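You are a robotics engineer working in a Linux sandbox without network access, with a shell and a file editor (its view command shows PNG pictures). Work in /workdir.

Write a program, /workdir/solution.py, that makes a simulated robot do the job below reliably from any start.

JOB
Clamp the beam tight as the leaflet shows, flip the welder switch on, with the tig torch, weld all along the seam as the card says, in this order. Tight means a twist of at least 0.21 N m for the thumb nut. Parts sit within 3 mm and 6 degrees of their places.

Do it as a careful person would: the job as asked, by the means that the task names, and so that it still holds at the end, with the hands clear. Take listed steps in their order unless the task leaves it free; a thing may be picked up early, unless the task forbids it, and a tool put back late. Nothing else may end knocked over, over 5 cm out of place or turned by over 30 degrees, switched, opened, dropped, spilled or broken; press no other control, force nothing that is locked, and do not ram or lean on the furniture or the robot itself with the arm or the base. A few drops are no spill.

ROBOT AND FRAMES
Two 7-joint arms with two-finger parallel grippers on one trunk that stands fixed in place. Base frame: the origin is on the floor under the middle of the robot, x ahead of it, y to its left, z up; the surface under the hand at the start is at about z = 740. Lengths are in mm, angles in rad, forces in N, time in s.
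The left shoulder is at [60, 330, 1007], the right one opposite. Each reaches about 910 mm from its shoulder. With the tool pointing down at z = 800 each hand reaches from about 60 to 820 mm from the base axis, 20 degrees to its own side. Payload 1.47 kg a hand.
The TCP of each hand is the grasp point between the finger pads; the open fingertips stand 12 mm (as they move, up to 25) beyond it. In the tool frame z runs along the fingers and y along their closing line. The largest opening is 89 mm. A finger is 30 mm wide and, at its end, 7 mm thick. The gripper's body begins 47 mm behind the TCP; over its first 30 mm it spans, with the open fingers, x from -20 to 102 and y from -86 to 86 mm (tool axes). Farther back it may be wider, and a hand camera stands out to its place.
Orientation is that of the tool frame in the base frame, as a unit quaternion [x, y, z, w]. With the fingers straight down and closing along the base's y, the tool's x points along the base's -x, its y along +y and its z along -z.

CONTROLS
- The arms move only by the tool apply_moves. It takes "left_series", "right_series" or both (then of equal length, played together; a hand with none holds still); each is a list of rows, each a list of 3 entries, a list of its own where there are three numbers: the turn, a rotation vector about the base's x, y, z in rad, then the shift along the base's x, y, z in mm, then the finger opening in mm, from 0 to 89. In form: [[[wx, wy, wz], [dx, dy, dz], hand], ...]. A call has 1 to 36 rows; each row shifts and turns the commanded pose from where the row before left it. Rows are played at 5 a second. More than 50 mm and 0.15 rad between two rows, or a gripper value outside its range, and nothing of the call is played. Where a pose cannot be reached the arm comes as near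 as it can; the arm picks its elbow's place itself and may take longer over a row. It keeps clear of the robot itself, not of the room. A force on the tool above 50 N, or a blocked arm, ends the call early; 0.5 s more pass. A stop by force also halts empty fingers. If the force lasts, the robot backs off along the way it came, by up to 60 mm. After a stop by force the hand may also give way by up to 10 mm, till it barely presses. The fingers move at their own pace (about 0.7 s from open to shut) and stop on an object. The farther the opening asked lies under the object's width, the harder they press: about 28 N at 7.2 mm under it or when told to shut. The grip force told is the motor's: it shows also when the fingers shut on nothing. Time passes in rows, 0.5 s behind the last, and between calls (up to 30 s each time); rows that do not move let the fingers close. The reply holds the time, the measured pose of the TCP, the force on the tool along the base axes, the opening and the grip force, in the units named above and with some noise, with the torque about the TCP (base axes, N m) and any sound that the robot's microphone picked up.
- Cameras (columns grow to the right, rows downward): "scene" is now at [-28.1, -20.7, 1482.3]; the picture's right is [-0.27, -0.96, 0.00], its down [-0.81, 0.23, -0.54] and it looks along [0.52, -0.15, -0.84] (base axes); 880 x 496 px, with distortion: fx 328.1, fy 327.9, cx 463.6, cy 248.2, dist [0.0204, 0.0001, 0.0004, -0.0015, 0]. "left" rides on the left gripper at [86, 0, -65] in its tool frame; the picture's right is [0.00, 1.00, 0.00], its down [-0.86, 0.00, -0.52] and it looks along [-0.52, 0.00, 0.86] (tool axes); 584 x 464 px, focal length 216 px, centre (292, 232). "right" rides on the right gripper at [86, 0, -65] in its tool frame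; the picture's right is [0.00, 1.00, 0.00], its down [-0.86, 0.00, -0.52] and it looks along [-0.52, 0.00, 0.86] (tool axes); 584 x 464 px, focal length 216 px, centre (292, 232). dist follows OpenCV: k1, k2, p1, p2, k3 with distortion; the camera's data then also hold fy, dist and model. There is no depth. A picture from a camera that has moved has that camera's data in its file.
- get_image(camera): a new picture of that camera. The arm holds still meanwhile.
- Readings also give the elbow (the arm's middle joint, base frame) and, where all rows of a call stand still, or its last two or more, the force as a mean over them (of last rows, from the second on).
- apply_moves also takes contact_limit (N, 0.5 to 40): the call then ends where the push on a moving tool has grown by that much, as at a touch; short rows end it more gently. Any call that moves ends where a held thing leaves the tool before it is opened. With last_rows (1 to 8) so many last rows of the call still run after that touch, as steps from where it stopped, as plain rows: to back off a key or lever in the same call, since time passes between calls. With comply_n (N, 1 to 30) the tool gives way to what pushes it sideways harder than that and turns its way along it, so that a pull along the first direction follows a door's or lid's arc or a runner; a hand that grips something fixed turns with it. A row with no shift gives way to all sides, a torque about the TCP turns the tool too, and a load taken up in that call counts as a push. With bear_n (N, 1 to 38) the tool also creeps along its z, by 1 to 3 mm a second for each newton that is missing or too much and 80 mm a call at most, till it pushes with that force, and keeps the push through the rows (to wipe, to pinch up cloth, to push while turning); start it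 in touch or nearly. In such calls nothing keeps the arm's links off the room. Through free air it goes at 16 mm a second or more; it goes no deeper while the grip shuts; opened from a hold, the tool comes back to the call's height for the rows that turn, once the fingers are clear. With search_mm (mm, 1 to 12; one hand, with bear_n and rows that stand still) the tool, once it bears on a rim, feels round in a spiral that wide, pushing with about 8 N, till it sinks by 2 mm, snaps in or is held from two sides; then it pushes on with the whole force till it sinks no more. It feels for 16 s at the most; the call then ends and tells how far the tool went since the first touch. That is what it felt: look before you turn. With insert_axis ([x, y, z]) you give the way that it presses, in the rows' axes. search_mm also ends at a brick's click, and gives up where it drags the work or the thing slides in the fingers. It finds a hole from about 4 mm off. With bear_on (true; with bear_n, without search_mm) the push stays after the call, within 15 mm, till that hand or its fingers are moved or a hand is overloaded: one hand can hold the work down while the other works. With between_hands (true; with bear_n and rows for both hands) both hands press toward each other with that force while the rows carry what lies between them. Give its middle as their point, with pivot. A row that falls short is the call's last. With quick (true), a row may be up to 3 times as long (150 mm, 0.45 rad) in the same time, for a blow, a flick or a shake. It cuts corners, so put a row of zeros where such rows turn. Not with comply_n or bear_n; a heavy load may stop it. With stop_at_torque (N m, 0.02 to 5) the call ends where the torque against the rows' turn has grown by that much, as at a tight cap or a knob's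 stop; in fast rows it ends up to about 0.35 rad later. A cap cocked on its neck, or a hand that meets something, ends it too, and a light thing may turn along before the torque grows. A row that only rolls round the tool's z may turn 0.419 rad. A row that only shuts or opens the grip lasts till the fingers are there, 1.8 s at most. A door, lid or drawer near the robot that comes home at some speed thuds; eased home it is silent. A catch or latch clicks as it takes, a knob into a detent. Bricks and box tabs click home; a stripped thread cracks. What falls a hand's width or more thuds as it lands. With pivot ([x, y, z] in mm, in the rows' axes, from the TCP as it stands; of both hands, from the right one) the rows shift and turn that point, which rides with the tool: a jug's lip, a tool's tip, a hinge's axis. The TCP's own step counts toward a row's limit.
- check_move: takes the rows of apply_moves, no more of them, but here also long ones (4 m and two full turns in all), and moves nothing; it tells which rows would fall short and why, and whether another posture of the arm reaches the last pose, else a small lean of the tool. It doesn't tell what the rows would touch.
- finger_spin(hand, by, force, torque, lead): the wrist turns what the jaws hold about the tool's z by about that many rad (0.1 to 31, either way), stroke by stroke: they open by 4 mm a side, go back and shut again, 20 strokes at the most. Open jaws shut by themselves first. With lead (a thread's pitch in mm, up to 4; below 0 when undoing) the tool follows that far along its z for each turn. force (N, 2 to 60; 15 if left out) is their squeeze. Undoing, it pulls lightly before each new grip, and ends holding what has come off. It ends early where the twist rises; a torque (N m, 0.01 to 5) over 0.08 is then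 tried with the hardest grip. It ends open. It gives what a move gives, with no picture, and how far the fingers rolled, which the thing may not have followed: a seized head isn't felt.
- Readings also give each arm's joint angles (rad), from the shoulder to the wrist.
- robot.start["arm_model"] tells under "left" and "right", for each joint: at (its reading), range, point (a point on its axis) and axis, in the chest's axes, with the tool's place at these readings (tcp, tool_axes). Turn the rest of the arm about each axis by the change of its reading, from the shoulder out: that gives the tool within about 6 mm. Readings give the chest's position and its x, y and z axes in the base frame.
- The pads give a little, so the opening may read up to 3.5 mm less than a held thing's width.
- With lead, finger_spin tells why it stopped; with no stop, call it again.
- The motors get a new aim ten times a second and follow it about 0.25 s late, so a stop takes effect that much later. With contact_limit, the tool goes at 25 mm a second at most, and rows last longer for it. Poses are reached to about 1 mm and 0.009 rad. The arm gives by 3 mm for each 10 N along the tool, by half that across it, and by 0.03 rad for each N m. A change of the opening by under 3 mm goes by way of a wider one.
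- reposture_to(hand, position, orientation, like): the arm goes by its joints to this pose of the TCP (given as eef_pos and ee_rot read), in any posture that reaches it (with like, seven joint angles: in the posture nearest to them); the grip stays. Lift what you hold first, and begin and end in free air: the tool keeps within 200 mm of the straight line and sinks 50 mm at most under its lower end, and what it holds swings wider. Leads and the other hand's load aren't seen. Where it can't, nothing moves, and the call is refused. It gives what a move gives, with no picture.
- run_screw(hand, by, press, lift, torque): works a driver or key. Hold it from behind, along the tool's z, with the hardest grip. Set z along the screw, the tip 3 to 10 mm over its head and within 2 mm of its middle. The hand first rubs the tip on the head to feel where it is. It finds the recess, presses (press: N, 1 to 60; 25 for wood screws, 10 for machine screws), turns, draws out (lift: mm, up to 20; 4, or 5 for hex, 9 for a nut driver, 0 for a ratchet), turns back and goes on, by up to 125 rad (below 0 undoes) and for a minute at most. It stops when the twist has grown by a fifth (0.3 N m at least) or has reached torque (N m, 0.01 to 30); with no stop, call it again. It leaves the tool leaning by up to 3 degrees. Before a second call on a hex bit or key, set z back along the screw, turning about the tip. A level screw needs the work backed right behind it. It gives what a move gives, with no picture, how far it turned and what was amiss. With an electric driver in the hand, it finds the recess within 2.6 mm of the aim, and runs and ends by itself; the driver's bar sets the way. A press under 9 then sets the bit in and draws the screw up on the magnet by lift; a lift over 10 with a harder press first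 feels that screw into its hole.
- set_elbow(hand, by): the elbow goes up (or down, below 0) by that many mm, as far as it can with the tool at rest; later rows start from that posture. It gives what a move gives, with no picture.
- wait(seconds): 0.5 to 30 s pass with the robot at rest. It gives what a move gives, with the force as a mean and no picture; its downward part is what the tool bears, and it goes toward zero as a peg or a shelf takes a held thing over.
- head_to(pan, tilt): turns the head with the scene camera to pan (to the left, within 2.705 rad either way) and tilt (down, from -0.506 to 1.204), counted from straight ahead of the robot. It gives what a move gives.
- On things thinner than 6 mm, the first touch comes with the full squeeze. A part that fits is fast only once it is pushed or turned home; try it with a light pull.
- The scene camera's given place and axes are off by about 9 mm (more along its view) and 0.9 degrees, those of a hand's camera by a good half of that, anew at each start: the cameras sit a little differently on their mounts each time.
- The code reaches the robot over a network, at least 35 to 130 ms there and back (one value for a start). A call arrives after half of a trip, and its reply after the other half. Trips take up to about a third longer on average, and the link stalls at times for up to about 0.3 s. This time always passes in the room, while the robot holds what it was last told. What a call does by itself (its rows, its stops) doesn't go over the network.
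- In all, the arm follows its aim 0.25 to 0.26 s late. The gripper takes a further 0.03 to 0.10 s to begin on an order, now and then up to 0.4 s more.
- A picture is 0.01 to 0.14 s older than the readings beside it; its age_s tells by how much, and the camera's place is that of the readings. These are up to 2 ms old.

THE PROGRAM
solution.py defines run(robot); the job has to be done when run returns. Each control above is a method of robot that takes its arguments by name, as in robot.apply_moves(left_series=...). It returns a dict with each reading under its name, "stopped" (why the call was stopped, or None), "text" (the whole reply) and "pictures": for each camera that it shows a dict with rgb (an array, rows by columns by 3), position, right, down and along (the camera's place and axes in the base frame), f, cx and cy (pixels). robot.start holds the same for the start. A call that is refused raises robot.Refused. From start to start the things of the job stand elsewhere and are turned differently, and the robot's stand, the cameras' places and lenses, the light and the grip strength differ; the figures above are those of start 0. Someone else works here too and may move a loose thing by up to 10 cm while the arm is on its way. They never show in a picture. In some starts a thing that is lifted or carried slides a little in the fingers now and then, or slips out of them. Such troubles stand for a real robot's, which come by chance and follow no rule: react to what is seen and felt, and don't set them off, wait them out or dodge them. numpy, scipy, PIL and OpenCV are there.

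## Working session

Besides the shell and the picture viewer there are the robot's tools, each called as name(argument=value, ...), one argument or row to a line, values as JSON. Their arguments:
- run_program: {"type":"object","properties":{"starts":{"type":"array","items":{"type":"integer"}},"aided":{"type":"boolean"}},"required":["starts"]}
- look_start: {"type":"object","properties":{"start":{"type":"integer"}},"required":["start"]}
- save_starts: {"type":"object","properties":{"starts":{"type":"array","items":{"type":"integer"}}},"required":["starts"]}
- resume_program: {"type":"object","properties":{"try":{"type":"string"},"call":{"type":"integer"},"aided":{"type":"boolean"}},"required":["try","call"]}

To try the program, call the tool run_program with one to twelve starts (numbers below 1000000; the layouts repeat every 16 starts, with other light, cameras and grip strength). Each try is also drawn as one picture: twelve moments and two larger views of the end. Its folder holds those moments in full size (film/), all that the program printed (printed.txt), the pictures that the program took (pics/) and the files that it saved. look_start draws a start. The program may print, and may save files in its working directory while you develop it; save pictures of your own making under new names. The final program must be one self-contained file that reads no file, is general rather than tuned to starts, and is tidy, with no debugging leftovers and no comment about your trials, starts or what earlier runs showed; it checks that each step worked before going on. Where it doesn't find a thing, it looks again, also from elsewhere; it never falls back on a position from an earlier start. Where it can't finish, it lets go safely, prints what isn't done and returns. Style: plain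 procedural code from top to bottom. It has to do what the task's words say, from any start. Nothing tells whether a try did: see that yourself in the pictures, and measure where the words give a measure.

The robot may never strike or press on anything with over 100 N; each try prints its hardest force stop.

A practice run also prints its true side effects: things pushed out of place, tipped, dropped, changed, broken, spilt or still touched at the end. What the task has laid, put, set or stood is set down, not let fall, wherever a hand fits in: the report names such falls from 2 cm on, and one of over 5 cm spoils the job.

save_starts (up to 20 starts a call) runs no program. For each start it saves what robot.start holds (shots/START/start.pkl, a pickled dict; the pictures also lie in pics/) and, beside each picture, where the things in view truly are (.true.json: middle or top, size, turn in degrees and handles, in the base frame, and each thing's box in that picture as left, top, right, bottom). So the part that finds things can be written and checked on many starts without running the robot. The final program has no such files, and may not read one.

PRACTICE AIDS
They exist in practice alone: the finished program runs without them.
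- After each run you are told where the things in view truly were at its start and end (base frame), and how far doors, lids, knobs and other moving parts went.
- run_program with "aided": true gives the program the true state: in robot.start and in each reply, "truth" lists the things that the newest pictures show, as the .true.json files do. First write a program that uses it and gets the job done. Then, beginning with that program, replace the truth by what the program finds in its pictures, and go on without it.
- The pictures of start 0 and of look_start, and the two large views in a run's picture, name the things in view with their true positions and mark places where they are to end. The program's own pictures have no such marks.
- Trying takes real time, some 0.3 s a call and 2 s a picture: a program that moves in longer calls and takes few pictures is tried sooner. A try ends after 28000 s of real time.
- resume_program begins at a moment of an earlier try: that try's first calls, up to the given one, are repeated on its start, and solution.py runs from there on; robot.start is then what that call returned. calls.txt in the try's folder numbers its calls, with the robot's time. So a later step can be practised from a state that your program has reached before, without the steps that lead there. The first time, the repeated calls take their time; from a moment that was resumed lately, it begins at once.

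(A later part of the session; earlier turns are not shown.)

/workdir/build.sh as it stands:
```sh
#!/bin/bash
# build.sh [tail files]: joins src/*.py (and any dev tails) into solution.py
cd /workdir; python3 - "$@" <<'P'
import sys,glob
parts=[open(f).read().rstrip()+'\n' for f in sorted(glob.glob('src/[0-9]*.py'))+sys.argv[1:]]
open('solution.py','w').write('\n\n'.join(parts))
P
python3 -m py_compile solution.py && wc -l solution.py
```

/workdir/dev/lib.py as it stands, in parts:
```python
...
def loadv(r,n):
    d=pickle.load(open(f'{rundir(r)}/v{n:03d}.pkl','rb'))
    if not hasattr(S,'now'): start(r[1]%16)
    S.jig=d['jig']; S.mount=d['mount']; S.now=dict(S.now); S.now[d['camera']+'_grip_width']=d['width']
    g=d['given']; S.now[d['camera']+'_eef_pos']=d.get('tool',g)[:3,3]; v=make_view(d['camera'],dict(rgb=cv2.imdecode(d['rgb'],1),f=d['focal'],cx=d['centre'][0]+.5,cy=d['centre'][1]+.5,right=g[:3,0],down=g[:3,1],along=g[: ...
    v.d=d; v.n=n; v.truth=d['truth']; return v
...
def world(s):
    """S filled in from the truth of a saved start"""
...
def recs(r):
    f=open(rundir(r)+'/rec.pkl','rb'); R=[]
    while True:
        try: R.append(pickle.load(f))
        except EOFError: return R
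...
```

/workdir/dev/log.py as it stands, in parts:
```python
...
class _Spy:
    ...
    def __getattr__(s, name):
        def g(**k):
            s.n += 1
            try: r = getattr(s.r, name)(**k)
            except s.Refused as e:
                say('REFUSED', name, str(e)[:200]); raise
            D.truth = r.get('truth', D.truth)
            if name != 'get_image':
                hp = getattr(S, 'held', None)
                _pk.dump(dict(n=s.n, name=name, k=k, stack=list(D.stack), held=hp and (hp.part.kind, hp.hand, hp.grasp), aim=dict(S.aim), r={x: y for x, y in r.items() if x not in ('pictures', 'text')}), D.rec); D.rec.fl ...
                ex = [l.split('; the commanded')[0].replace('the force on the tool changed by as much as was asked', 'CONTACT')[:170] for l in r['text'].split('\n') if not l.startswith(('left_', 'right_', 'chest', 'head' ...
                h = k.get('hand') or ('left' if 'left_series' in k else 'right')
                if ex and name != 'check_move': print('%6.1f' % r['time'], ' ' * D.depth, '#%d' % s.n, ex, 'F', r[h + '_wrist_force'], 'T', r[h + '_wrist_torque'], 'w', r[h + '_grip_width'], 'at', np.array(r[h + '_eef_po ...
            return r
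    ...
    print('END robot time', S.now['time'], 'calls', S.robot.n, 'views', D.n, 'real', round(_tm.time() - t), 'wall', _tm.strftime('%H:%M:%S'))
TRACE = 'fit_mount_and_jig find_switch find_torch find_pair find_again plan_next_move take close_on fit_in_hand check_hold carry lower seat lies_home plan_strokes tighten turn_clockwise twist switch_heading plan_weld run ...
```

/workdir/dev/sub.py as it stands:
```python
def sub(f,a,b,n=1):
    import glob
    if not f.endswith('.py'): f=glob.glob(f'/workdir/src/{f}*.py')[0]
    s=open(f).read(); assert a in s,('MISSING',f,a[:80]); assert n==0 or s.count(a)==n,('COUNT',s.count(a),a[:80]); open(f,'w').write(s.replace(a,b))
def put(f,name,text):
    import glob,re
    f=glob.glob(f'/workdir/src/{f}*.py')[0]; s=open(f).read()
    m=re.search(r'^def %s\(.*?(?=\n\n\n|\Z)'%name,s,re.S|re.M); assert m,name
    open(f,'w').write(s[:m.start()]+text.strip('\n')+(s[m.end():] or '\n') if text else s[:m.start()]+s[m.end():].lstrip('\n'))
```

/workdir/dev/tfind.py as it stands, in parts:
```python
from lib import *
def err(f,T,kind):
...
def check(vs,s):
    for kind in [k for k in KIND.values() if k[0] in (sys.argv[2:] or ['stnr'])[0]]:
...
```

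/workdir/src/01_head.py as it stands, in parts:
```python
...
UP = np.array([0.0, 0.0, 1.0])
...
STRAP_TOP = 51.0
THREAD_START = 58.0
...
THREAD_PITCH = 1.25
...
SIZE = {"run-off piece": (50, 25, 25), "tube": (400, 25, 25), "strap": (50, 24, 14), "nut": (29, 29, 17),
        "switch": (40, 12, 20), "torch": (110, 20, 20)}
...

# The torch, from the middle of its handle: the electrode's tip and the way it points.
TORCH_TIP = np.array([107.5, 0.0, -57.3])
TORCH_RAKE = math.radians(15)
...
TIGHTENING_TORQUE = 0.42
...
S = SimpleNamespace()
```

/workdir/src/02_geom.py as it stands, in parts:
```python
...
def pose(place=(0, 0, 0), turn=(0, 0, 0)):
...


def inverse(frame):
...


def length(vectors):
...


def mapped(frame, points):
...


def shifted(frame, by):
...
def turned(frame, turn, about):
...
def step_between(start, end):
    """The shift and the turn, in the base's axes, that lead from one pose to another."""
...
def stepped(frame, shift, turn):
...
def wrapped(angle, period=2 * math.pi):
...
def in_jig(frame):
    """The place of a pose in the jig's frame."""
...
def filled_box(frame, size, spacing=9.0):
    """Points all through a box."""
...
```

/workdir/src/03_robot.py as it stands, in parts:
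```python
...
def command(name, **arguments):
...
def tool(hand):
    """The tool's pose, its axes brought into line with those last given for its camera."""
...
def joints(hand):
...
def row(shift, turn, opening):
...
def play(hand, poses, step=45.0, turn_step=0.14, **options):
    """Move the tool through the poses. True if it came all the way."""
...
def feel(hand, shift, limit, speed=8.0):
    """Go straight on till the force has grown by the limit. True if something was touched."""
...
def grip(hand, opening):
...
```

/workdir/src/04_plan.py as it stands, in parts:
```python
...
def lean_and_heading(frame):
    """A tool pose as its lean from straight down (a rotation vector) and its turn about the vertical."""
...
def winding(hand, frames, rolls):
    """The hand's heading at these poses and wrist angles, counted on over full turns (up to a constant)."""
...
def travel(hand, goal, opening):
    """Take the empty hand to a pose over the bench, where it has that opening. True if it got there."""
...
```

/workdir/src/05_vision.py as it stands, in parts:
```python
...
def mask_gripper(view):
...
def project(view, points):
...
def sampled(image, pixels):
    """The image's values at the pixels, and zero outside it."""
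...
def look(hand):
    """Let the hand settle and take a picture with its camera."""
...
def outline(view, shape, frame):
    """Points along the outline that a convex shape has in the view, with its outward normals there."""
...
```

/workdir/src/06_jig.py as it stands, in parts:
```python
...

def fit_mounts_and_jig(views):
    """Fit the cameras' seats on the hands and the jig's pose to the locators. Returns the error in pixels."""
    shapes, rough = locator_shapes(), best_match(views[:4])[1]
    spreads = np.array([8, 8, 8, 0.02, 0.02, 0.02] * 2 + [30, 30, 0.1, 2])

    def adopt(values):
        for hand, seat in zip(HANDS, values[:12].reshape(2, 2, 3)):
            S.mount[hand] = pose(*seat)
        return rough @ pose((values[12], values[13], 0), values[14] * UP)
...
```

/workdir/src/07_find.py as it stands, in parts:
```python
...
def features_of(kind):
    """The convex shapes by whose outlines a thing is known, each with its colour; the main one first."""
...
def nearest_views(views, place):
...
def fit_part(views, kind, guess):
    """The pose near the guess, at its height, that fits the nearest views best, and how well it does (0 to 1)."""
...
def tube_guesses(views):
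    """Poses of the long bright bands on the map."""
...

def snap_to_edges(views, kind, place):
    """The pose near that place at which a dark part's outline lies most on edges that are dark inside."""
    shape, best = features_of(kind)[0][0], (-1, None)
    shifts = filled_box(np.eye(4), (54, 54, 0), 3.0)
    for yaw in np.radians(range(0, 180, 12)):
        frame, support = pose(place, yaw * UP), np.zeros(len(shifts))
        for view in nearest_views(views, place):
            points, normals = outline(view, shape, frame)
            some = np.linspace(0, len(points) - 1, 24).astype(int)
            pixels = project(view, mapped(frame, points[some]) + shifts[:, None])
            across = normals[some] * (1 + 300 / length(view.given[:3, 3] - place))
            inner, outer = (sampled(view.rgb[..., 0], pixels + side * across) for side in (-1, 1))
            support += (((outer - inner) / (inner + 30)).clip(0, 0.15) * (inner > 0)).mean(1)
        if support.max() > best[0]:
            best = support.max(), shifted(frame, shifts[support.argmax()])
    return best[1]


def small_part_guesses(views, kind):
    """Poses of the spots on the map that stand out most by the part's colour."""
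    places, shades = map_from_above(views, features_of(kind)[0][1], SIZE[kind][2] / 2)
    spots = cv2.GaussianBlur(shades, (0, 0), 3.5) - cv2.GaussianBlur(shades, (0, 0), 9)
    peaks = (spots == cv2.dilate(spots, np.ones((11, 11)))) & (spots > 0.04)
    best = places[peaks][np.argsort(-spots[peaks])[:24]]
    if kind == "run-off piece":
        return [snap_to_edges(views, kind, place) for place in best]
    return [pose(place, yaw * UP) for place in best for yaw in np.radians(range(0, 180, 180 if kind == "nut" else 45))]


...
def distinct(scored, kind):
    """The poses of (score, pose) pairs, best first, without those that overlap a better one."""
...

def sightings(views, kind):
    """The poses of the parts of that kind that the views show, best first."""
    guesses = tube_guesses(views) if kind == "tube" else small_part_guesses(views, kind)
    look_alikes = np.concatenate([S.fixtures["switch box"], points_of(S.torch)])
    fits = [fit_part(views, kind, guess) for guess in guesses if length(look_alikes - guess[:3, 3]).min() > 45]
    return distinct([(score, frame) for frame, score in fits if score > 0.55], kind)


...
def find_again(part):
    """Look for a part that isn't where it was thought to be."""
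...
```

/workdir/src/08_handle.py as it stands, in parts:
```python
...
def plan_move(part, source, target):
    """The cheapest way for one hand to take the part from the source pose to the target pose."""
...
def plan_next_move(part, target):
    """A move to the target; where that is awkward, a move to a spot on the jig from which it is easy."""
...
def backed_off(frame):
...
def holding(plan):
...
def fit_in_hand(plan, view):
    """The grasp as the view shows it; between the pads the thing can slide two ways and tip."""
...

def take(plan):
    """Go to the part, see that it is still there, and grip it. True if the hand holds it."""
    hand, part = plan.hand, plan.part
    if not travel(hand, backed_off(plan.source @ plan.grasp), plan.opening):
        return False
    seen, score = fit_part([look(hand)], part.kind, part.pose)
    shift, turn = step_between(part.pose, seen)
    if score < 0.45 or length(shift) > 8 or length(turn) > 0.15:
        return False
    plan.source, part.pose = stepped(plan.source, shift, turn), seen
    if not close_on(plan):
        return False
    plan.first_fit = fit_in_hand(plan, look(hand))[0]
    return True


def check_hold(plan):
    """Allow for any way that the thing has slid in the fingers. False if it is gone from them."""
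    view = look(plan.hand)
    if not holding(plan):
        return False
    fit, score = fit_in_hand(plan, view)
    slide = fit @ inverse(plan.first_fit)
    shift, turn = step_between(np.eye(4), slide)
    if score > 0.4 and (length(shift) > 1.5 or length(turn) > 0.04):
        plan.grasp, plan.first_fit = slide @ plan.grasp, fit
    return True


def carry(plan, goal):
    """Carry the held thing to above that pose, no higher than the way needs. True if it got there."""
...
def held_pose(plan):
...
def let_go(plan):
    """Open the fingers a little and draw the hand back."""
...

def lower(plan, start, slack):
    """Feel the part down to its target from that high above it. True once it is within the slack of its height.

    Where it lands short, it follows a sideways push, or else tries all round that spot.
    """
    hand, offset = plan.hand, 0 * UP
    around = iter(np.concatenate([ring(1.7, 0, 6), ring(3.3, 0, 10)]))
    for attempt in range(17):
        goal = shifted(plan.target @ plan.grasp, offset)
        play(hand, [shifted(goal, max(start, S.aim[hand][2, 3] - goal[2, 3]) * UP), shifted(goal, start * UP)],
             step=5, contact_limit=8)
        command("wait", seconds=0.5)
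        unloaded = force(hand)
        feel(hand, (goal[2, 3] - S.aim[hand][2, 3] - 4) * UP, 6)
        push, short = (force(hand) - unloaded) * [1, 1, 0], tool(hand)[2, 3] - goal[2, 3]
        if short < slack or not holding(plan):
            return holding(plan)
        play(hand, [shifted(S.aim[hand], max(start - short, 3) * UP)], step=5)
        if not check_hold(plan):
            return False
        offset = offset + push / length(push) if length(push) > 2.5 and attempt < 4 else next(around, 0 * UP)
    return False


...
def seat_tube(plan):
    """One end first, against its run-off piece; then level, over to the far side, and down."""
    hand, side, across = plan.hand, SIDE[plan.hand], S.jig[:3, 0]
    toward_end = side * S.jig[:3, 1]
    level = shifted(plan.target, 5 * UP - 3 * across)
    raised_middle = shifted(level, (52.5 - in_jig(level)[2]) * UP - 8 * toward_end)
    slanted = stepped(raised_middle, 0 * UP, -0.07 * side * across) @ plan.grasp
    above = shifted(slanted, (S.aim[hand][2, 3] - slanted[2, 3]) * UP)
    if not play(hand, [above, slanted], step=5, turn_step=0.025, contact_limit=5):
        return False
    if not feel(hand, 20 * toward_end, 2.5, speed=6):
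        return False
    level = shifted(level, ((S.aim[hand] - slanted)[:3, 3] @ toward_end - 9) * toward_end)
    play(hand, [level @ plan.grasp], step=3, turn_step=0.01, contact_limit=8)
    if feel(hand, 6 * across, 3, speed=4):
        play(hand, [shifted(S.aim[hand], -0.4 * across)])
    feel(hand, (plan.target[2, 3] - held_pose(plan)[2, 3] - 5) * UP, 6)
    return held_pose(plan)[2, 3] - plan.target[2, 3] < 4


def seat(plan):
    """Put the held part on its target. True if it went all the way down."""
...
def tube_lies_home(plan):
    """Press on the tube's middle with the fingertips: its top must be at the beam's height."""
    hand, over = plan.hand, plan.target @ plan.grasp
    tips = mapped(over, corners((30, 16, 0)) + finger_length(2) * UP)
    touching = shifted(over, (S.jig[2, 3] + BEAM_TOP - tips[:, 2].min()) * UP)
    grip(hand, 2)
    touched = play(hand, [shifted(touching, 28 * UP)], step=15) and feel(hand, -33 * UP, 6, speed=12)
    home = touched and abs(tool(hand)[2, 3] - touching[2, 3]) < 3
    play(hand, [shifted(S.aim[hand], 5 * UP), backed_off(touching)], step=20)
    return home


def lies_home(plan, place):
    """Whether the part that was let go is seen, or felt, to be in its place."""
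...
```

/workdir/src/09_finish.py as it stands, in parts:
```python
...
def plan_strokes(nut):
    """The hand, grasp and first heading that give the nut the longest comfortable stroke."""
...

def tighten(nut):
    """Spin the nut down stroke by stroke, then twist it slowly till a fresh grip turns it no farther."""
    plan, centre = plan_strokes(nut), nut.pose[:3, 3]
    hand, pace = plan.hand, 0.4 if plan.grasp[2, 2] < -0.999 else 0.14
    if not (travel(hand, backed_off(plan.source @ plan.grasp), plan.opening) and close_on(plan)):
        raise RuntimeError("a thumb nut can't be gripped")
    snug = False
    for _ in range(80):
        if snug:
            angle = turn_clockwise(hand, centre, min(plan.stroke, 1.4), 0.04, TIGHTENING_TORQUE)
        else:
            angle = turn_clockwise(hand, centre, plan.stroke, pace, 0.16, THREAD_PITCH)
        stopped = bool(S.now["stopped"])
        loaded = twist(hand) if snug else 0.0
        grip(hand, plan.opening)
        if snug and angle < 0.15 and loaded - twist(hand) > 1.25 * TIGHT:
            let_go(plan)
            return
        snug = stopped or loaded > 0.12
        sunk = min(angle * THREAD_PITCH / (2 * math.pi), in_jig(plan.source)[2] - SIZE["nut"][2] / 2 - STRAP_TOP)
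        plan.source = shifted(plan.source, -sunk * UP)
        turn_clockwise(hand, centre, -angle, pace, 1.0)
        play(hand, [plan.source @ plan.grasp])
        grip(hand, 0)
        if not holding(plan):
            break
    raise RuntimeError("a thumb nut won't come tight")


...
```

```bash
cd /workdir/dev && cat > t.py <<'E'
from lib import *
from tfind import err
kind='run-off piece'; shape=features_of(kind)[0][0]
def meas(vs,f):
    A=[]
    for v in nearest_views(vs,f[:3,3]):
        P,N=outline(v,shape,f); px=project(v,mapped(f,P)); ac=N*(1+300/length(v.given[:3,3]-f[:3,3]))
        ok=(sampled(v.free,px+ac)&sampled(v.free,px-ac))>0
        i,o=(sampled(v.rgb,px+s*ac).max(1) for s in (-1,1)); c=((o-i)/(i+30)/.1).clip(0,1)
        A.append(np.c_[c,np.where(abs(P[:,0])>24.9,np.sign(P[:,0]),0)][ok])
    A=np.concatenate(A); return [A[A[:,1]==k,0].mean() if (A[:,1]==k).any() else 0 for k in (-1,0,1)]
for r,ss,ns in [(12,(0,1,6,12),range(3,13)),(11,(0,1,8,10,11,12),(3,8,10,11,12,15,16))]:
    for s in ss:
      world(s); V=[loadv((r,s),n) for n in ns]; [mask_gripper(v) for v in V]; T=[p.pose for p in S.parts if p.kind==kind]
      F=[fit_part(V,kind,g) for g in small_part_guesses(V,kind)]; K=distinct([(sc,f) for f,sc in F],kind)
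      print(s,*['%s%.2f%s'%('T' if length(err(k,T,kind)[:2])<30 else 'x',[sc for f,sc in F if f is k][0],np.round(meas(V,k),1)) for k in K[:5]])
E
python3 t.py
```

```text
0 T0.94[1.  0.9 0.9] T0.80[0.9 0.9 0.9] x0.65[0.5 0.9 0.5] x0.59[0.7 0.9 1. ] x0.57[0.5 0.6 0.4]
1 T1.00[0.8 1.  1. ] T0.99[1. 1. 1.] x0.52[0.3 0.9 0.2] x0.50[0.3 1.  0.1] x0.43[0.2 0.8 0.2]
6 T0.98[1. 1. 1.] T0.93[0.9 1.  1. ] x0.54[0.2 0.9 0.2] x0.53[0.3 0.9 0.2] x0.49[0.7 0.8 1. ]
12 T0.99[1. 1. 1.] T0.95[0.9 1.  1. ] x0.62[0.7 0.6 0.2] x0.48[0.5 1.  0.6] x0.39[0.8 0.3 0.2]
0 T0.83[0.8 1.  0.9] T0.71[1.  0.9 0.8] x0.56[0.4 0.8 0.5] x0.45[0.8 0.5 0.2] x0.44[0.4 0.5 0.3]
1 T1.00[1. 1. 1.] T0.62[0.9 0.9 0.9] x0.60[0.4 1.  0.5] x0.52[0.8 0.6 0.3] x0.48[0.3 0.8 0.4]Traceback (most recent call last):
  File "/workdir/dev/t.py", line 16, in <module>
    print(s,*['%s%.2f%s'%('T' if length(err(k,T,kind)[:2])<30 else 'x',[sc for f,sc in F if f is k][0],np.round(meas(V,k),1)) for k in K[:5]])
                                                                                                                ~~~~^^^^^
  File "/workdir/dev/t.py", line 11, in meas
    A=np.concatenate(A); return [A[A[:,1]==k,0].mean() if (A[:,1]==k).any() else 0 for k in (-1,0,1)]
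ValueError: need at least one array to concatenate
```

```bash
cd /workdir/dev && python3 - <<'E'
from sub import *
put('07','snap_to_edges','''
def snap_to_edges(views, place):
    """How much of a run-off piece's outline can be laid on a dark patch's rim near that place, and at which pose.

    The worst of its two ends and its sides counts.
    """
    shape, best = features_of("run-off piece")[0][0], (0, None)
    shifts, views = filled_box(np.eye(4), (54, 54, 0), 2.5), nearest_views(views, place)
    for yaw in np.radians(range(0, 180, 10)) if views else ():
        frame, contrasts, ends = pose(place, yaw * UP), [], []
        for view in views:
            points, normals = outline(view, shape, frame)
            some = np.linspace(0, len(points) - 1, 24).astype(int)
            pixels = project(view, mapped(frame, points[some]) + shifts[:, None])
            across = normals[some] * (1 + 400 / length(view.given[:3, 3] - place))
            inner, outer = (sampled(view.rgb[..., 1], pixels + side * across) for side in (-1, 1))
            contrasts.append((10 * (outer - inner) / (inner + 30)).clip(0, 1) * (inner > 0))
            ends.append(np.trunc(points[some, 0] / 24.9))
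        support = np.min([np.hstack(contrasts)[:, np.hstack(ends) == end].mean(1) for end in (-1, 0, 1)], 0)
        if support.max() > best[0]:
            best = support.max(), shifted(frame, shifts[support > support.max() - 0.02].mean(0))
    return best
''')
sub('07','''        return [snap_to_edges(views, kind, place) for place in best]
''','''        heels = mapped(S.jig, [(-62, 0, 25), (62, 0, 25)])
        snaps = [snap_to_edges(views, place) for place in best]
        return [frame for support, frame in snaps if support > 0.65 and length(heels - frame[:3, 3]).min() > 25]
''')
E
python3 tfind.py '[(12,(0,1,6,12),range(3,13)),(11,(0,1,8,10,11,12),(3,8,10,11,12,15,16))]' r
```

```text
0 run 2.1s [(0, 1), (1, 1)] 0.94[-1.   0.5 -0.6] 0.80[-0.2 -0.3  0.9] 0.59X[ 171 -473]
1 run 2.1s [(1, 2), (0, 1)] 1.00[0.2 0.3 0. ] 0.99[-0.  -0.5  0.4]
6 run 2.0s [(0, 0), (0, 209)] 0.94[-0.1  0.8 -0.1] 0.51X[ 177 -481] 0.21X[-193 -188]
12 run 2.1s [(1, 1), (0, 1)] 0.99[-0.  -0.3 -0.2] 0.95[-0.3 -0.7 -0. ]
0 run 1.8s [(0, 2), (1, 2)] 0.83[-1.6  0.7  0.3] 0.71[-3.4 -0.6 -0.4] 0.57X[ -92 -520]
1 run 1.8s [(1, 1), (0, 3)] 1.00[-1.7  1.6  0.5] 0.62[ 0.1 -0.4  0.6] 0.40X[ -90 -475]
8 run 1.7s [(0, 3), (1, 0)] 0.93[-0.7  0.1 -0.2] 0.93[ 0.4  1.6 -0.6] 0.53X[ -94 -519]
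10 run 1.9s [(0, 3), (0, 195)] 0.99[0.  1.4 0.3]
11 run 1.7s [(1, 2), (0, 2)] 0.93[0.6 0.7 0.3] 0.92[ 1.2 -0.5 -0.6]
12 run 1.7s [(1, 2), (0, 4)] 0.94[-0.1 -0.9  0.2] 0.88[-0.8  0.6 -0. ]
```

```bash
cd /workdir/dev && python3 - <<'E'
from sub import *
sub('07','''        frame, contrasts, ends = pose(place, yaw * UP), [], []
''','''        frame, rim, in_view = pose(place, yaw * UP), 0, 0
''')
sub('07','''            contrasts.append((10 * (outer - inner) / (inner + 30)).clip(0, 1) * (inner > 0))
            ends.append(np.trunc(points[some, 0] / 24.9))
        support = np.min([np.hstack(contrasts)[:, np.hstack(ends) == end].mean(1) for end in (-1, 0, 1)], 0)
''','''            seen, stretches = 1.0 * sampled(view.free, pixels), np.trunc(points[some, :1] / 24.9) == [-1, 0, 1]
            rim += (seen * (10 * (outer - inner) / (inner + 30)).clip(0, 1)) @ stretches
            in_view += seen @ stretches
        support = (rim / np.maximum(in_view, 5)).min(1)
''')
E
python3 tfind.py '[(12,(0,1,6,12),range(3,13)),(11,(0,1,8,10,11,12),(3,8,10,11,12,15,16))]' r
```

```text
0 run 2.6s [(0, 1), (1, 1)] 0.94[-1.   0.5 -0.6] 0.80[-0.2 -0.3  0.9] 0.59X[ 171 -473]
1 run 2.7s [(1, 1), (0, 1)] 1.00[0.2 0.3 0. ] 0.99[-0.  -0.5  0.4] 0.28X[ 179 -456]
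6 run 2.6s [(1, 0), (0, 1)] 0.98[ 0.3 -1.4  0.5] 0.94[-0.1  0.8 -0.1] 0.51X[ 177 -481]
12 run 2.7s [(1, 1), (0, 0)] 0.99[-0.  -0.3 -0.2] 0.95[-0.3 -0.7 -0. ]
0 run 2.1s [(0, 2), (1, 1)] 0.83[-1.6  0.7  0.3] 0.71[-3.4 -0.6 -0.4] 0.57X[ -92 -520]
1 run 2.2s [(1, 1), (0, 3)] 1.00[-1.7  1.6  0.5] 0.69X[-101 -518] 0.62[ 0.1 -0.4  0.6]
8 run 2.1s [(0, 3), (1, 0)] 0.93[-0.7  0.1 -0.2] 0.93[ 0.4  1.6 -0.6] 0.61X[ -96 -519]
10 run 2.4s [(0, 3), (0, 195)] 0.99[0.  1.4 0.3]
11 run 2.1s [(1, 2), (0, 2)] 0.93[0.6 0.7 0.3] 0.92[ 1.2 -0.5 -0.6]
12 run 2.1s [(1, 2), (0, 5)] 0.94[-0.1 -0.9  0.2] 0.88[-0.8  0.6 -0. ]
```

```bash
cd /workdir/dev && python3 - <<'E'
from sub import *
put('07','sightings','''
def sightings(views, kind):
    """The poses of the parts of that kind that the views show on the jig's side of the torch, best first."""
    guesses = tube_guesses(views) if kind == "tube" else small_part_guesses(views, kind)
    fits = [fit_part(views, kind, guess) for guess in guesses if in_jig(guess)[1] > in_jig(S.torch.pose)[1] + 20]
    return distinct([(score, frame) for frame, score in fits if score > 0.55], kind)
''')
put('08','take','''
def take(plan):
    """Go to the thing, see that it is still there, and grip it. True if the hand holds it.

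    A tube is too long and shiny to be judged from close by; it is weighed in the hand instead.
    """
    hand, part = plan.hand, plan.part
    if not travel(hand, backed_off(plan.source @ plan.grasp), plan.opening):
        return False
    if part.kind != "tube":
        seen, score = fit_part([look(hand)], part.kind, part.pose)
        shift, turn = step_between(part.pose, seen)
        if score < 0.45 or length(shift) > 8 or length(turn) > 0.15:
            return False
        plan.source, part.pose = stepped(plan.source, shift, turn), seen
    return close_on(plan)
''')
put('08','check_hold','''
def mean_load(hand, count):
    """The force and the torque on the resting tool, as means of that many readings."""
    readings = [command("wait", seconds=0.5) for _ in range(count)]
    return np.mean([(reading[hand + "_wrist_force"], reading[hand + "_wrist_torque"]) for reading in readings], 0)


def sits_well(plan):
    """Whether the thing is still in the fingers, and about as it was gripped."""
    if plan.part.kind == "tube":
        torque = mean_load(plan.hand, 4)[1]
        middle = tool(plan.hand)[:3, 3] + 1000 * np.cross(torque, UP) / TUBE_WEIGHT
        return holding(plan) and abs((middle - held_pose(plan)[:3, 3]) @ held_pose(plan)[:3, 0]) < 9
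    fit, score = fit_in_hand(plan, look(plan.hand))
    shift, turn = step_between(inverse(plan.grasp), inverse(fit))
    return holding(plan) and score > 0.4 and length(shift) < 4.5 and length(turn) < 0.09
''')
put('08','lower','''
def lower(plan, start, slack):
    """Feel the part down from that high over its target, searching round where it lands short. True once it is down."""
    hand, goal = plan.hand, plan.target @ plan.grasp
    play(hand, [shifted(goal, start * UP)], step=5, contact_limit=6)
    for _ in range(5):
        feel(hand, (goal[2, 3] - S.aim[hand][2, 3] - 5) * UP, 5, speed=10)
        if tool(hand)[2, 3] - goal[2, 3] < slack or not holding(plan):
            return holding(plan)
        command("apply_moves", **{hand + "_series": [row(0 * UP, 0 * UP, 0)] * 2},
                bear_n=6, search_mm=4, insert_axis=[0, 0, -1])
        S.aim[hand] = tool(hand)
        play(hand, [shifted(S.aim[hand], 2.5 * UP)])
    return False
''')
sub('08','@ toward_end - 9) * toward_end','@ toward_end - 9.6) * toward_end')
sub('08','feel(hand, -33 * UP, 6, speed=12)','feel(hand, -37 * UP, 5, speed=12)')
sub('08','touching[2, 3]) < 3\n','touching[2, 3]) < 4\n')
put('08','install','''
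def put_back(plan):
    """Set a part that can't be seated down where it lay, so that it can be taken afresh."""
    if holding(plan) and carry(plan, plan.source):
        feel(plan.hand, (plan.source[2, 3] - held_pose(plan)[2, 3] - 3) * UP, 5, speed=15)
    let_go(plan)


def install(kind, place, release_height=0.0):
    """Bring the handier of the loose parts of that kind to its place, letting go that high over it."""
    target = shifted(place, release_height * UP)
    loose = [part for part in S.parts if part.kind == kind and not part.done]
    part = min(loose, key=lambda one: plan_move(one, one.pose, target).cost + length((one.pose - place)[:3, 3]) / 200)
    for _ in range(8):
        plan = plan_next_move(part, target)
        if not take(plan):
            find_again(part)
        elif not (carry(plan, plan.target) and sits_well(plan) and seat(plan)):
            put_back(plan)
            find_again(part)
        else:
            let_go(plan)
            if not plan.final:
                part.pose = plan.target
            elif lies_home(plan, place):
                part.pose, part.done = place, True
                return
            else:
                find_again(part)
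    raise RuntimeError(f"a {kind} won't go into its place")
''')
sub('09','check_hold(plan)','sits_well(plan)',2)
sub('01','\n# The torch, from','TUBE_WEIGHT = 4.2\n\n# The torch, from')
put('09','twist','')
put('09','turn_clockwise','''
def clockwise_arc(start, centre, angle, turn_step, lead=0.0):
    """Poses that turn the tool about the vertical through the centre, sinking by the lead for each turn."""
    count = max(1, math.ceil(abs(angle) / turn_step))
    return [shifted(turned(start, -part * UP, centre), -lead * part / (2 * math.pi) * UP)
            for part in angle * np.arange(1, count + 1) / count]


def turn_clockwise(hand, centre, angle, turn_step, torque, lead=0.0):
    """Turn the hand by the angle, or till the torque has grown that much. Returns how far it went."""
    start, before = S.aim[hand], winding(hand, tool(hand), joints(hand)[6])
    if play(hand, clockwise_arc(start, centre, angle, turn_step, lead), turn_step=0.41, stop_at_torque=torque):
        return angle
    rough = before - winding(hand, tool(hand), joints(hand)[6])
    return rough + wrapped(lean_and_heading(start)[1] - lean_and_heading(tool(hand))[1] - rough)
''')
put('09','tighten','''
def tighten(nut):
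    """Spin the nut down stroke by stroke, then twist it slowly till it bears the full torque twice running."""
    plan, centre = plan_strokes(nut), nut.pose[:3, 3]
    hand, pace = plan.hand, 0.4 if plan.grasp[2, 2] < -0.999 else 0.14
    if not (travel(hand, backed_off(plan.source @ plan.grasp), plan.opening) and close_on(plan)):
        raise RuntimeError("a thumb nut can't be gripped")
    stops, total = 0, 0.0
    while holding(plan) and total < 90:
        if stops:
            angle = turn_clockwise(hand, centre, min(plan.stroke, 1.4), 0.04, TIGHTENING_TORQUE)
        else:
            angle = turn_clockwise(hand, centre, plan.stroke, pace, 0.16, THREAD_PITCH)
        stops, total = stops + 1 if "torque" in str(S.now["stopped"]) else 0, total + max(angle, 0.5)
        if stops == 3:
            let_go(plan)
            return
        height = max(STRAP_TOP, THREAD_START - THREAD_PITCH * total / (2 * math.pi)) + SIZE["nut"][2] / 2
        plan.source = shifted(plan.source, (height - in_jig(plan.source)[2]) * UP)
        grip(hand, plan.opening)
        play(hand, clockwise_arc(S.aim[hand], centre, -angle, pace) + [plan.source @ plan.grasp], turn_step=0.41)
        grip(hand, 0)
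    raise RuntimeError("a thumb nut won't come tight")
''')
f='/workdir/dev/log.py'
sub(f,"fit_mount_and_jig","fit_mounts_and_jig"); sub(f,"check_hold","sits_well put_back mean_load")
sub(f,"            s.n += 1\n","            s.n += 1\n            if S.now['time'] > LIMIT: raise KeyError('time limit')\n")
sub(f,"TRACE = '","LIMIT = 1100\nTRACE = '")
E
cat > held.py <<'E'
_close_on = close_on
def close_on(plan):
    r = _close_on(plan)
    if r and plan.part.kind not in ('tube', 'switch'): look(plan.hand)
    return r
E
python3 - <<'E'
import sys; sys.path.insert(0,'/workdir/dev')
from lib import *
print(set(str(q['r']['stopped']) for q in recs((12,0)) if q['r']['stopped'])) 
E
cd ..; ./build.sh dev/held.py dev/log.py
```

```text
{"stopped in row 6 (right hand): the force on the tool changed by as much as was asked; the commanded pose now lies on the row's line, as far along as the tool got", 'stopped in row 10 (right hand): the torque grew by the amount asked; the commanded pose is now the measured one', "stopped in row 5 (right hand): the force on the tool changed by as much as was asked; the commanded pose now lies on the row's line, as far along as the tool got", "stopped in row 12 (left hand): the force on the tool changed by as much as was asked; the commanded pose now lies on the row's line, as far along as the tool got", 'stopped in row 11 (right hand): the torque grew by the amount asked; the commanded pose is now the measured one', "stopped in row 8 (right hand): the force on the tool changed by as much as was asked; the commanded pose now lies on the row's line, as far along as the tool got", "stopped in row 13 (left hand): the force on the tool changed by as much as was asked; the commanded pose now lies on the row's line, as far along as the tool got", 'stopped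 in row 13 (right hand): the torque grew by the amount asked; the commanded pose is now the measured one', 'stopped in row 2 (right hand): the torque grew by the amount asked; the commanded pose is now the measured one', "stopped in row 14 (right hand): the force on the tool changed by as much as was asked; the commanded pose now lies on the row's line, as far along as the tool got", "stopped in row 6 (left hand): the force on the tool changed by as much as was asked; the commanded pose now lies on the row's line, as far along as the tool got", "stopped in row 5 (left hand): the force on the tool changed by as much as was asked; the commanded pose now lies on the row's line, as far along as the tool got", 'stopped in row 14 (right hand): the torque grew by the amount asked; the commanded pose is now the measured one', 'stopped in row 3 (right hand): the torque grew by the amount asked; the commanded pose is now the measured one', 'stopped in row 12 (right hand): the torque grew by the amount asked; the commanded pose is now the measured one', 'stopped in row 7 (right hand): the torque grew by the amount asked; the commanded pose is now the measured one', "stopped in row 2 (right hand): the force on the tool changed by as much as was asked; the commanded pose now lies on the row's line, as far along as the tool got", "stopped in row 10 (left hand): the force on the tool changed by as much as was asked; the commanded pose now lies on the row's line, as far along as the tool got", "stopped in row 15 (right hand): the force on the tool changed by as much as was asked; the commanded pose now lies on the row's line, as far along as the tool got", "stopped in row 4 (right hand): the force on the tool changed by as much as was asked; the commanded pose now lies on the row's line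, as far along as the tool got", "stopped in row 8 (left hand): the force on the tool changed by as much as was asked; the commanded pose now lies on the row's line, as far along as the tool got", 'stopped in row 21 (right hand): the torque grew by the amount asked; the commanded pose is now the measured one', "stopped in row 22 (right hand): the force on the tool changed by as much as was asked; the commanded pose now lies on the row's line, as far along as the tool got", 'stopped in row 8 (right hand): the torque grew by the amount asked; the commanded pose is now the measured one', "stopped in row 14 (left hand): the force on the tool changed by as much as was asked; the commanded pose now lies on the row's line, as far along as the tool got", 'stopped in row 4 (right hand): the torque grew by the amount asked; the commanded pose is now the measured one'}
1502 solution.py
```

```bash
cd /workdir && ls && wc -l src/*.py && cat build.sh && cat src/01_head.py src/02_geom.py src/03_robot.py
```

```text
__pycache__
build.sh
dev
dump.py
pics
runs
shots
solution.py
src
start0
v
   61 src/01_head.py
   68 src/02_geom.py
   71 src/03_robot.py
  197 src/04_plan.py
  138 src/05_vision.py
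  107 src/06_jig.py
  271 src/07_find.py
  283 src/08_handle.py
  182 src/09_finish.py
   37 src/10_run.py
 1415 total
#!/bin/bash
# build.sh [tail files]: joins src/*.py (and any dev tails) into solution.py
cd /workdir; python3 - "$@" <<'P'
import sys,glob
parts=[open(f).read().rstrip()+'\n' for f in sorted(glob.glob('src/[0-9]*.py'))+sys.argv[1:]]
open('solution.py','w').write('\n\n'.join(parts))
P
python3 -m py_compile solution.py && wc -l solution.py
"""Clamp the beam in its jig, switch the welder on and TIG-weld the seam.

Lengths are in mm and angles in rad; a pose is a 4 x 4 matrix. The jig's frame has its
origin on the bench under the jig's middle, y along the beam to the left and z up.
A part's frame has its origin in the part's middle, x along its length and z up.
"""
import itertools
import math
from types import SimpleNamespace

import cv2
import numpy as np
from scipy.ndimage import gaussian_filter1d, map_coordinates, maximum_filter1d, uniform_filter1d
from scipy.optimize import least_squares
from scipy.spatial.transform import Rotation

HANDS = ("left", "right")
OTHER = {"left": "right", "right": "left"}
SIDE = {"left": 1, "right": -1}
UP = np.array([0.0, 0.0, 1.0])
FINGERS_DOWN = np.diag([-1.0, 1.0, -1.0, 1.0])
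WIDE_OPEN = 89.0
CAMERA_ON_TOOL = np.array([[0, -0.856, -0.517, 86], [1, 0, 0, 0], [0, -0.517, 0.856, -65], [0, 0, 0, 1]])
BENCH_HEIGHT = 740.0
MAP_CELL = 3.0

# The jig: heights, and its blue locators as (x, y, half length in x, half length in y).
PLATE_TOP = 12.0
BEAM_TOP = 37.0
STRAP_TOP = 51.0
THREAD_START = 58.0
STUD_TOP = 65.0
STUD_X = 42.0
THREAD_PITCH = 1.25
LOCATORS = ([(x, y, 7.1, 14.1) for x in (-32.57, 32.57) for y in (-120, 120)]
            + [(x, y, 7.1, 9.1) for x in (-32.57, 32.57) for y in (-212.8, 212.8)]
            + [(0, y, 14.1, 7.05) for y in (-232.95, 232.95)])

# The things to be gripped: their size, and how far the fingertips reach down from the top.
SIZE = {"run-off piece": (50, 25, 25), "tube": (400, 25, 25), "strap": (50, 24, 14), "nut": (29, 29, 17),
        "switch": (40, 12, 20), "torch": (110, 20, 20)}
GRIP_DEPTH = {"run-off piece": 10.5, "tube": 11.5, "strap": 11.0, "nut": 14.0, "switch": 16.0, "torch": 19.0}
TUBE_WEIGHT = 4.2

# The torch, from the middle of its handle: the electrode's tip and the way it points.
TORCH_TIP = np.array([107.5, 0.0, -57.3])
TORCH_RAKE = math.radians(15)

# Heights over the bench: the torch's handle in its rest, and the foot of the switch's bar.
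TORCH_REST = 76.0
KNOB_FOOT = 48.0

# The job's measures: torques in N m, the seam's half length, and the arc's length and speed.
TIGHT = 0.21
TIGHTENING_TORQUE = 0.42
SEAM_END = 200.0
ARC_LENGTH = 3.5
WELDING_SPEED = 5.9

# What is known of the robot and the bench; run() fills it in.
S = SimpleNamespace()
# ---------------------------------------------------------------- geometry

def pose(place=(0, 0, 0), turn=(0, 0, 0)):
    result = np.eye(4)
    result[:3, :3] = cv2.Rodrigues(np.array(turn, float))[0]
    result[:3, 3] = place
    return result


def inverse(frame):
    return np.linalg.inv(frame)


def length(vectors):
    return np.linalg.norm(vectors, axis=-1)


def mapped(frame, points):
    return np.asarray(points, float) @ frame[:3, :3].T + frame[:3, 3]


def shifted(frame, by):
    return pose(by) @ frame


def turned(frame, turn, about):
    return pose(about, turn) @ pose(-about) @ frame


def step_between(start, end):
    """The shift and the turn, in the base's axes, that lead from one pose to another."""
    return end[:3, 3] - start[:3, 3], Rotation.from_matrix(end[:3, :3] @ start[:3, :3].T).as_rotvec()


def stepped(frame, shift, turn):
    return shifted(turned(frame, turn, frame[:3, 3]), shift)


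def yaw_of(frame):
    return math.atan2(frame[1, 0], frame[0, 0])


def wrapped(angle, period=2 * math.pi):
    return (angle + period / 2) % period - period / 2


def on_jig(x, y, z, yaw=0.0):
    return S.jig @ pose((x, y, z), yaw * UP)


def in_jig(frame):
    """The place of a pose in the jig's frame."""
    return mapped(inverse(S.jig), frame[:3, 3])


def corners(size):
    return np.array(list(itertools.product((-0.5, 0.5), repeat=3))) * size


def ring(radius, z, count=24):
    angles = np.arange(count) * 2 * math.pi / count
    return np.c_[radius * np.cos(angles), radius * np.sin(angles), np.full(count, z)]


def filled_box(frame, size, spacing=9.0):
    """Points all through a box."""
    axes = [np.linspace(-side / 2, side / 2, math.ceil(side / spacing) + 1) for side in size]
    return mapped(frame, np.stack(np.meshgrid(*axes), -1).reshape(-1, 3))
# ---------------------------------------------------------------- readings and simple moves

def command(name, **arguments):
    S.now = getattr(S.robot, name)(**arguments)
    return S.now


def tool_reading(hand):
    return pose(S.now[hand + "_eef_pos"], Rotation.from_quat(S.now[hand + "_ee_rot"]).as_rotvec())


def tool(hand):
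    """The tool's pose, its axes brought into line with those last given for its camera."""
    return stepped(tool_reading(hand), 0 * UP, S.bias[hand])


def width(hand):
    return S.now[hand + "_grip_width"]


def joints(hand):
    return np.array(S.now[hand + "_joint angles"], float)


def force(hand):
    return np.array(S.now[hand + "_wrist_force"], float)


def finger_length(opening):
    """How far the fingertips stand beyond the TCP: the links swing forward as they close."""
    return 12 + 55 * (math.sqrt(1 - ((opening / 2 - 9) / 55) ** 2) - math.cos(0.70))


def row(shift, turn, opening):
    return [[float(v) for v in turn], [float(v) for v in shift], float(opening)]


def fell_short():
    return "out of reach" in S.now["text"]


def play(hand, poses, step=45.0, turn_step=0.14, **options):
    """Move the tool through the poses. True if it came all the way."""
    rows, ends, at = [], [], S.aim[hand]
    for goal in poses:
        shift, turn = step_between(at, goal)
        count = max(1, math.ceil(length(shift) / step), math.ceil(length(turn) / turn_step))
        rows += [row(shift / count, turn / count, S.opening[hand])] * count
        at = goal
    for first in range(0, len(rows), 36):
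        command("apply_moves", **{hand + "_series": rows[first:first + 36]}, **options)
        if S.now["stopped"] or fell_short():
            S.aim[hand] = tool(hand)
            return False
    shift, turn = step_between(at, tool(hand))
    S.aim[hand] = stepped(at, 0.3 * shift, 0.3 * turn)
    return True


def feel(hand, shift, limit, speed=8.0):
    """Go straight on till the force has grown by the limit. True if something was touched."""
    start, direction = S.aim[hand], shift / length(shift)
    if play(hand, [shifted(start, shift)], step=speed / 5, contact_limit=limit):
        return False
    S.aim[hand] = shifted(start, direction * (direction @ (tool(hand)[:3, 3] - start[:3, 3])))
    return bool(S.now["stopped"])


def grip(hand, opening):
    S.opening[hand] = opening
    command("apply_moves", **{hand + "_series": [row(0 * UP, 0 * UP, opening)]})
```

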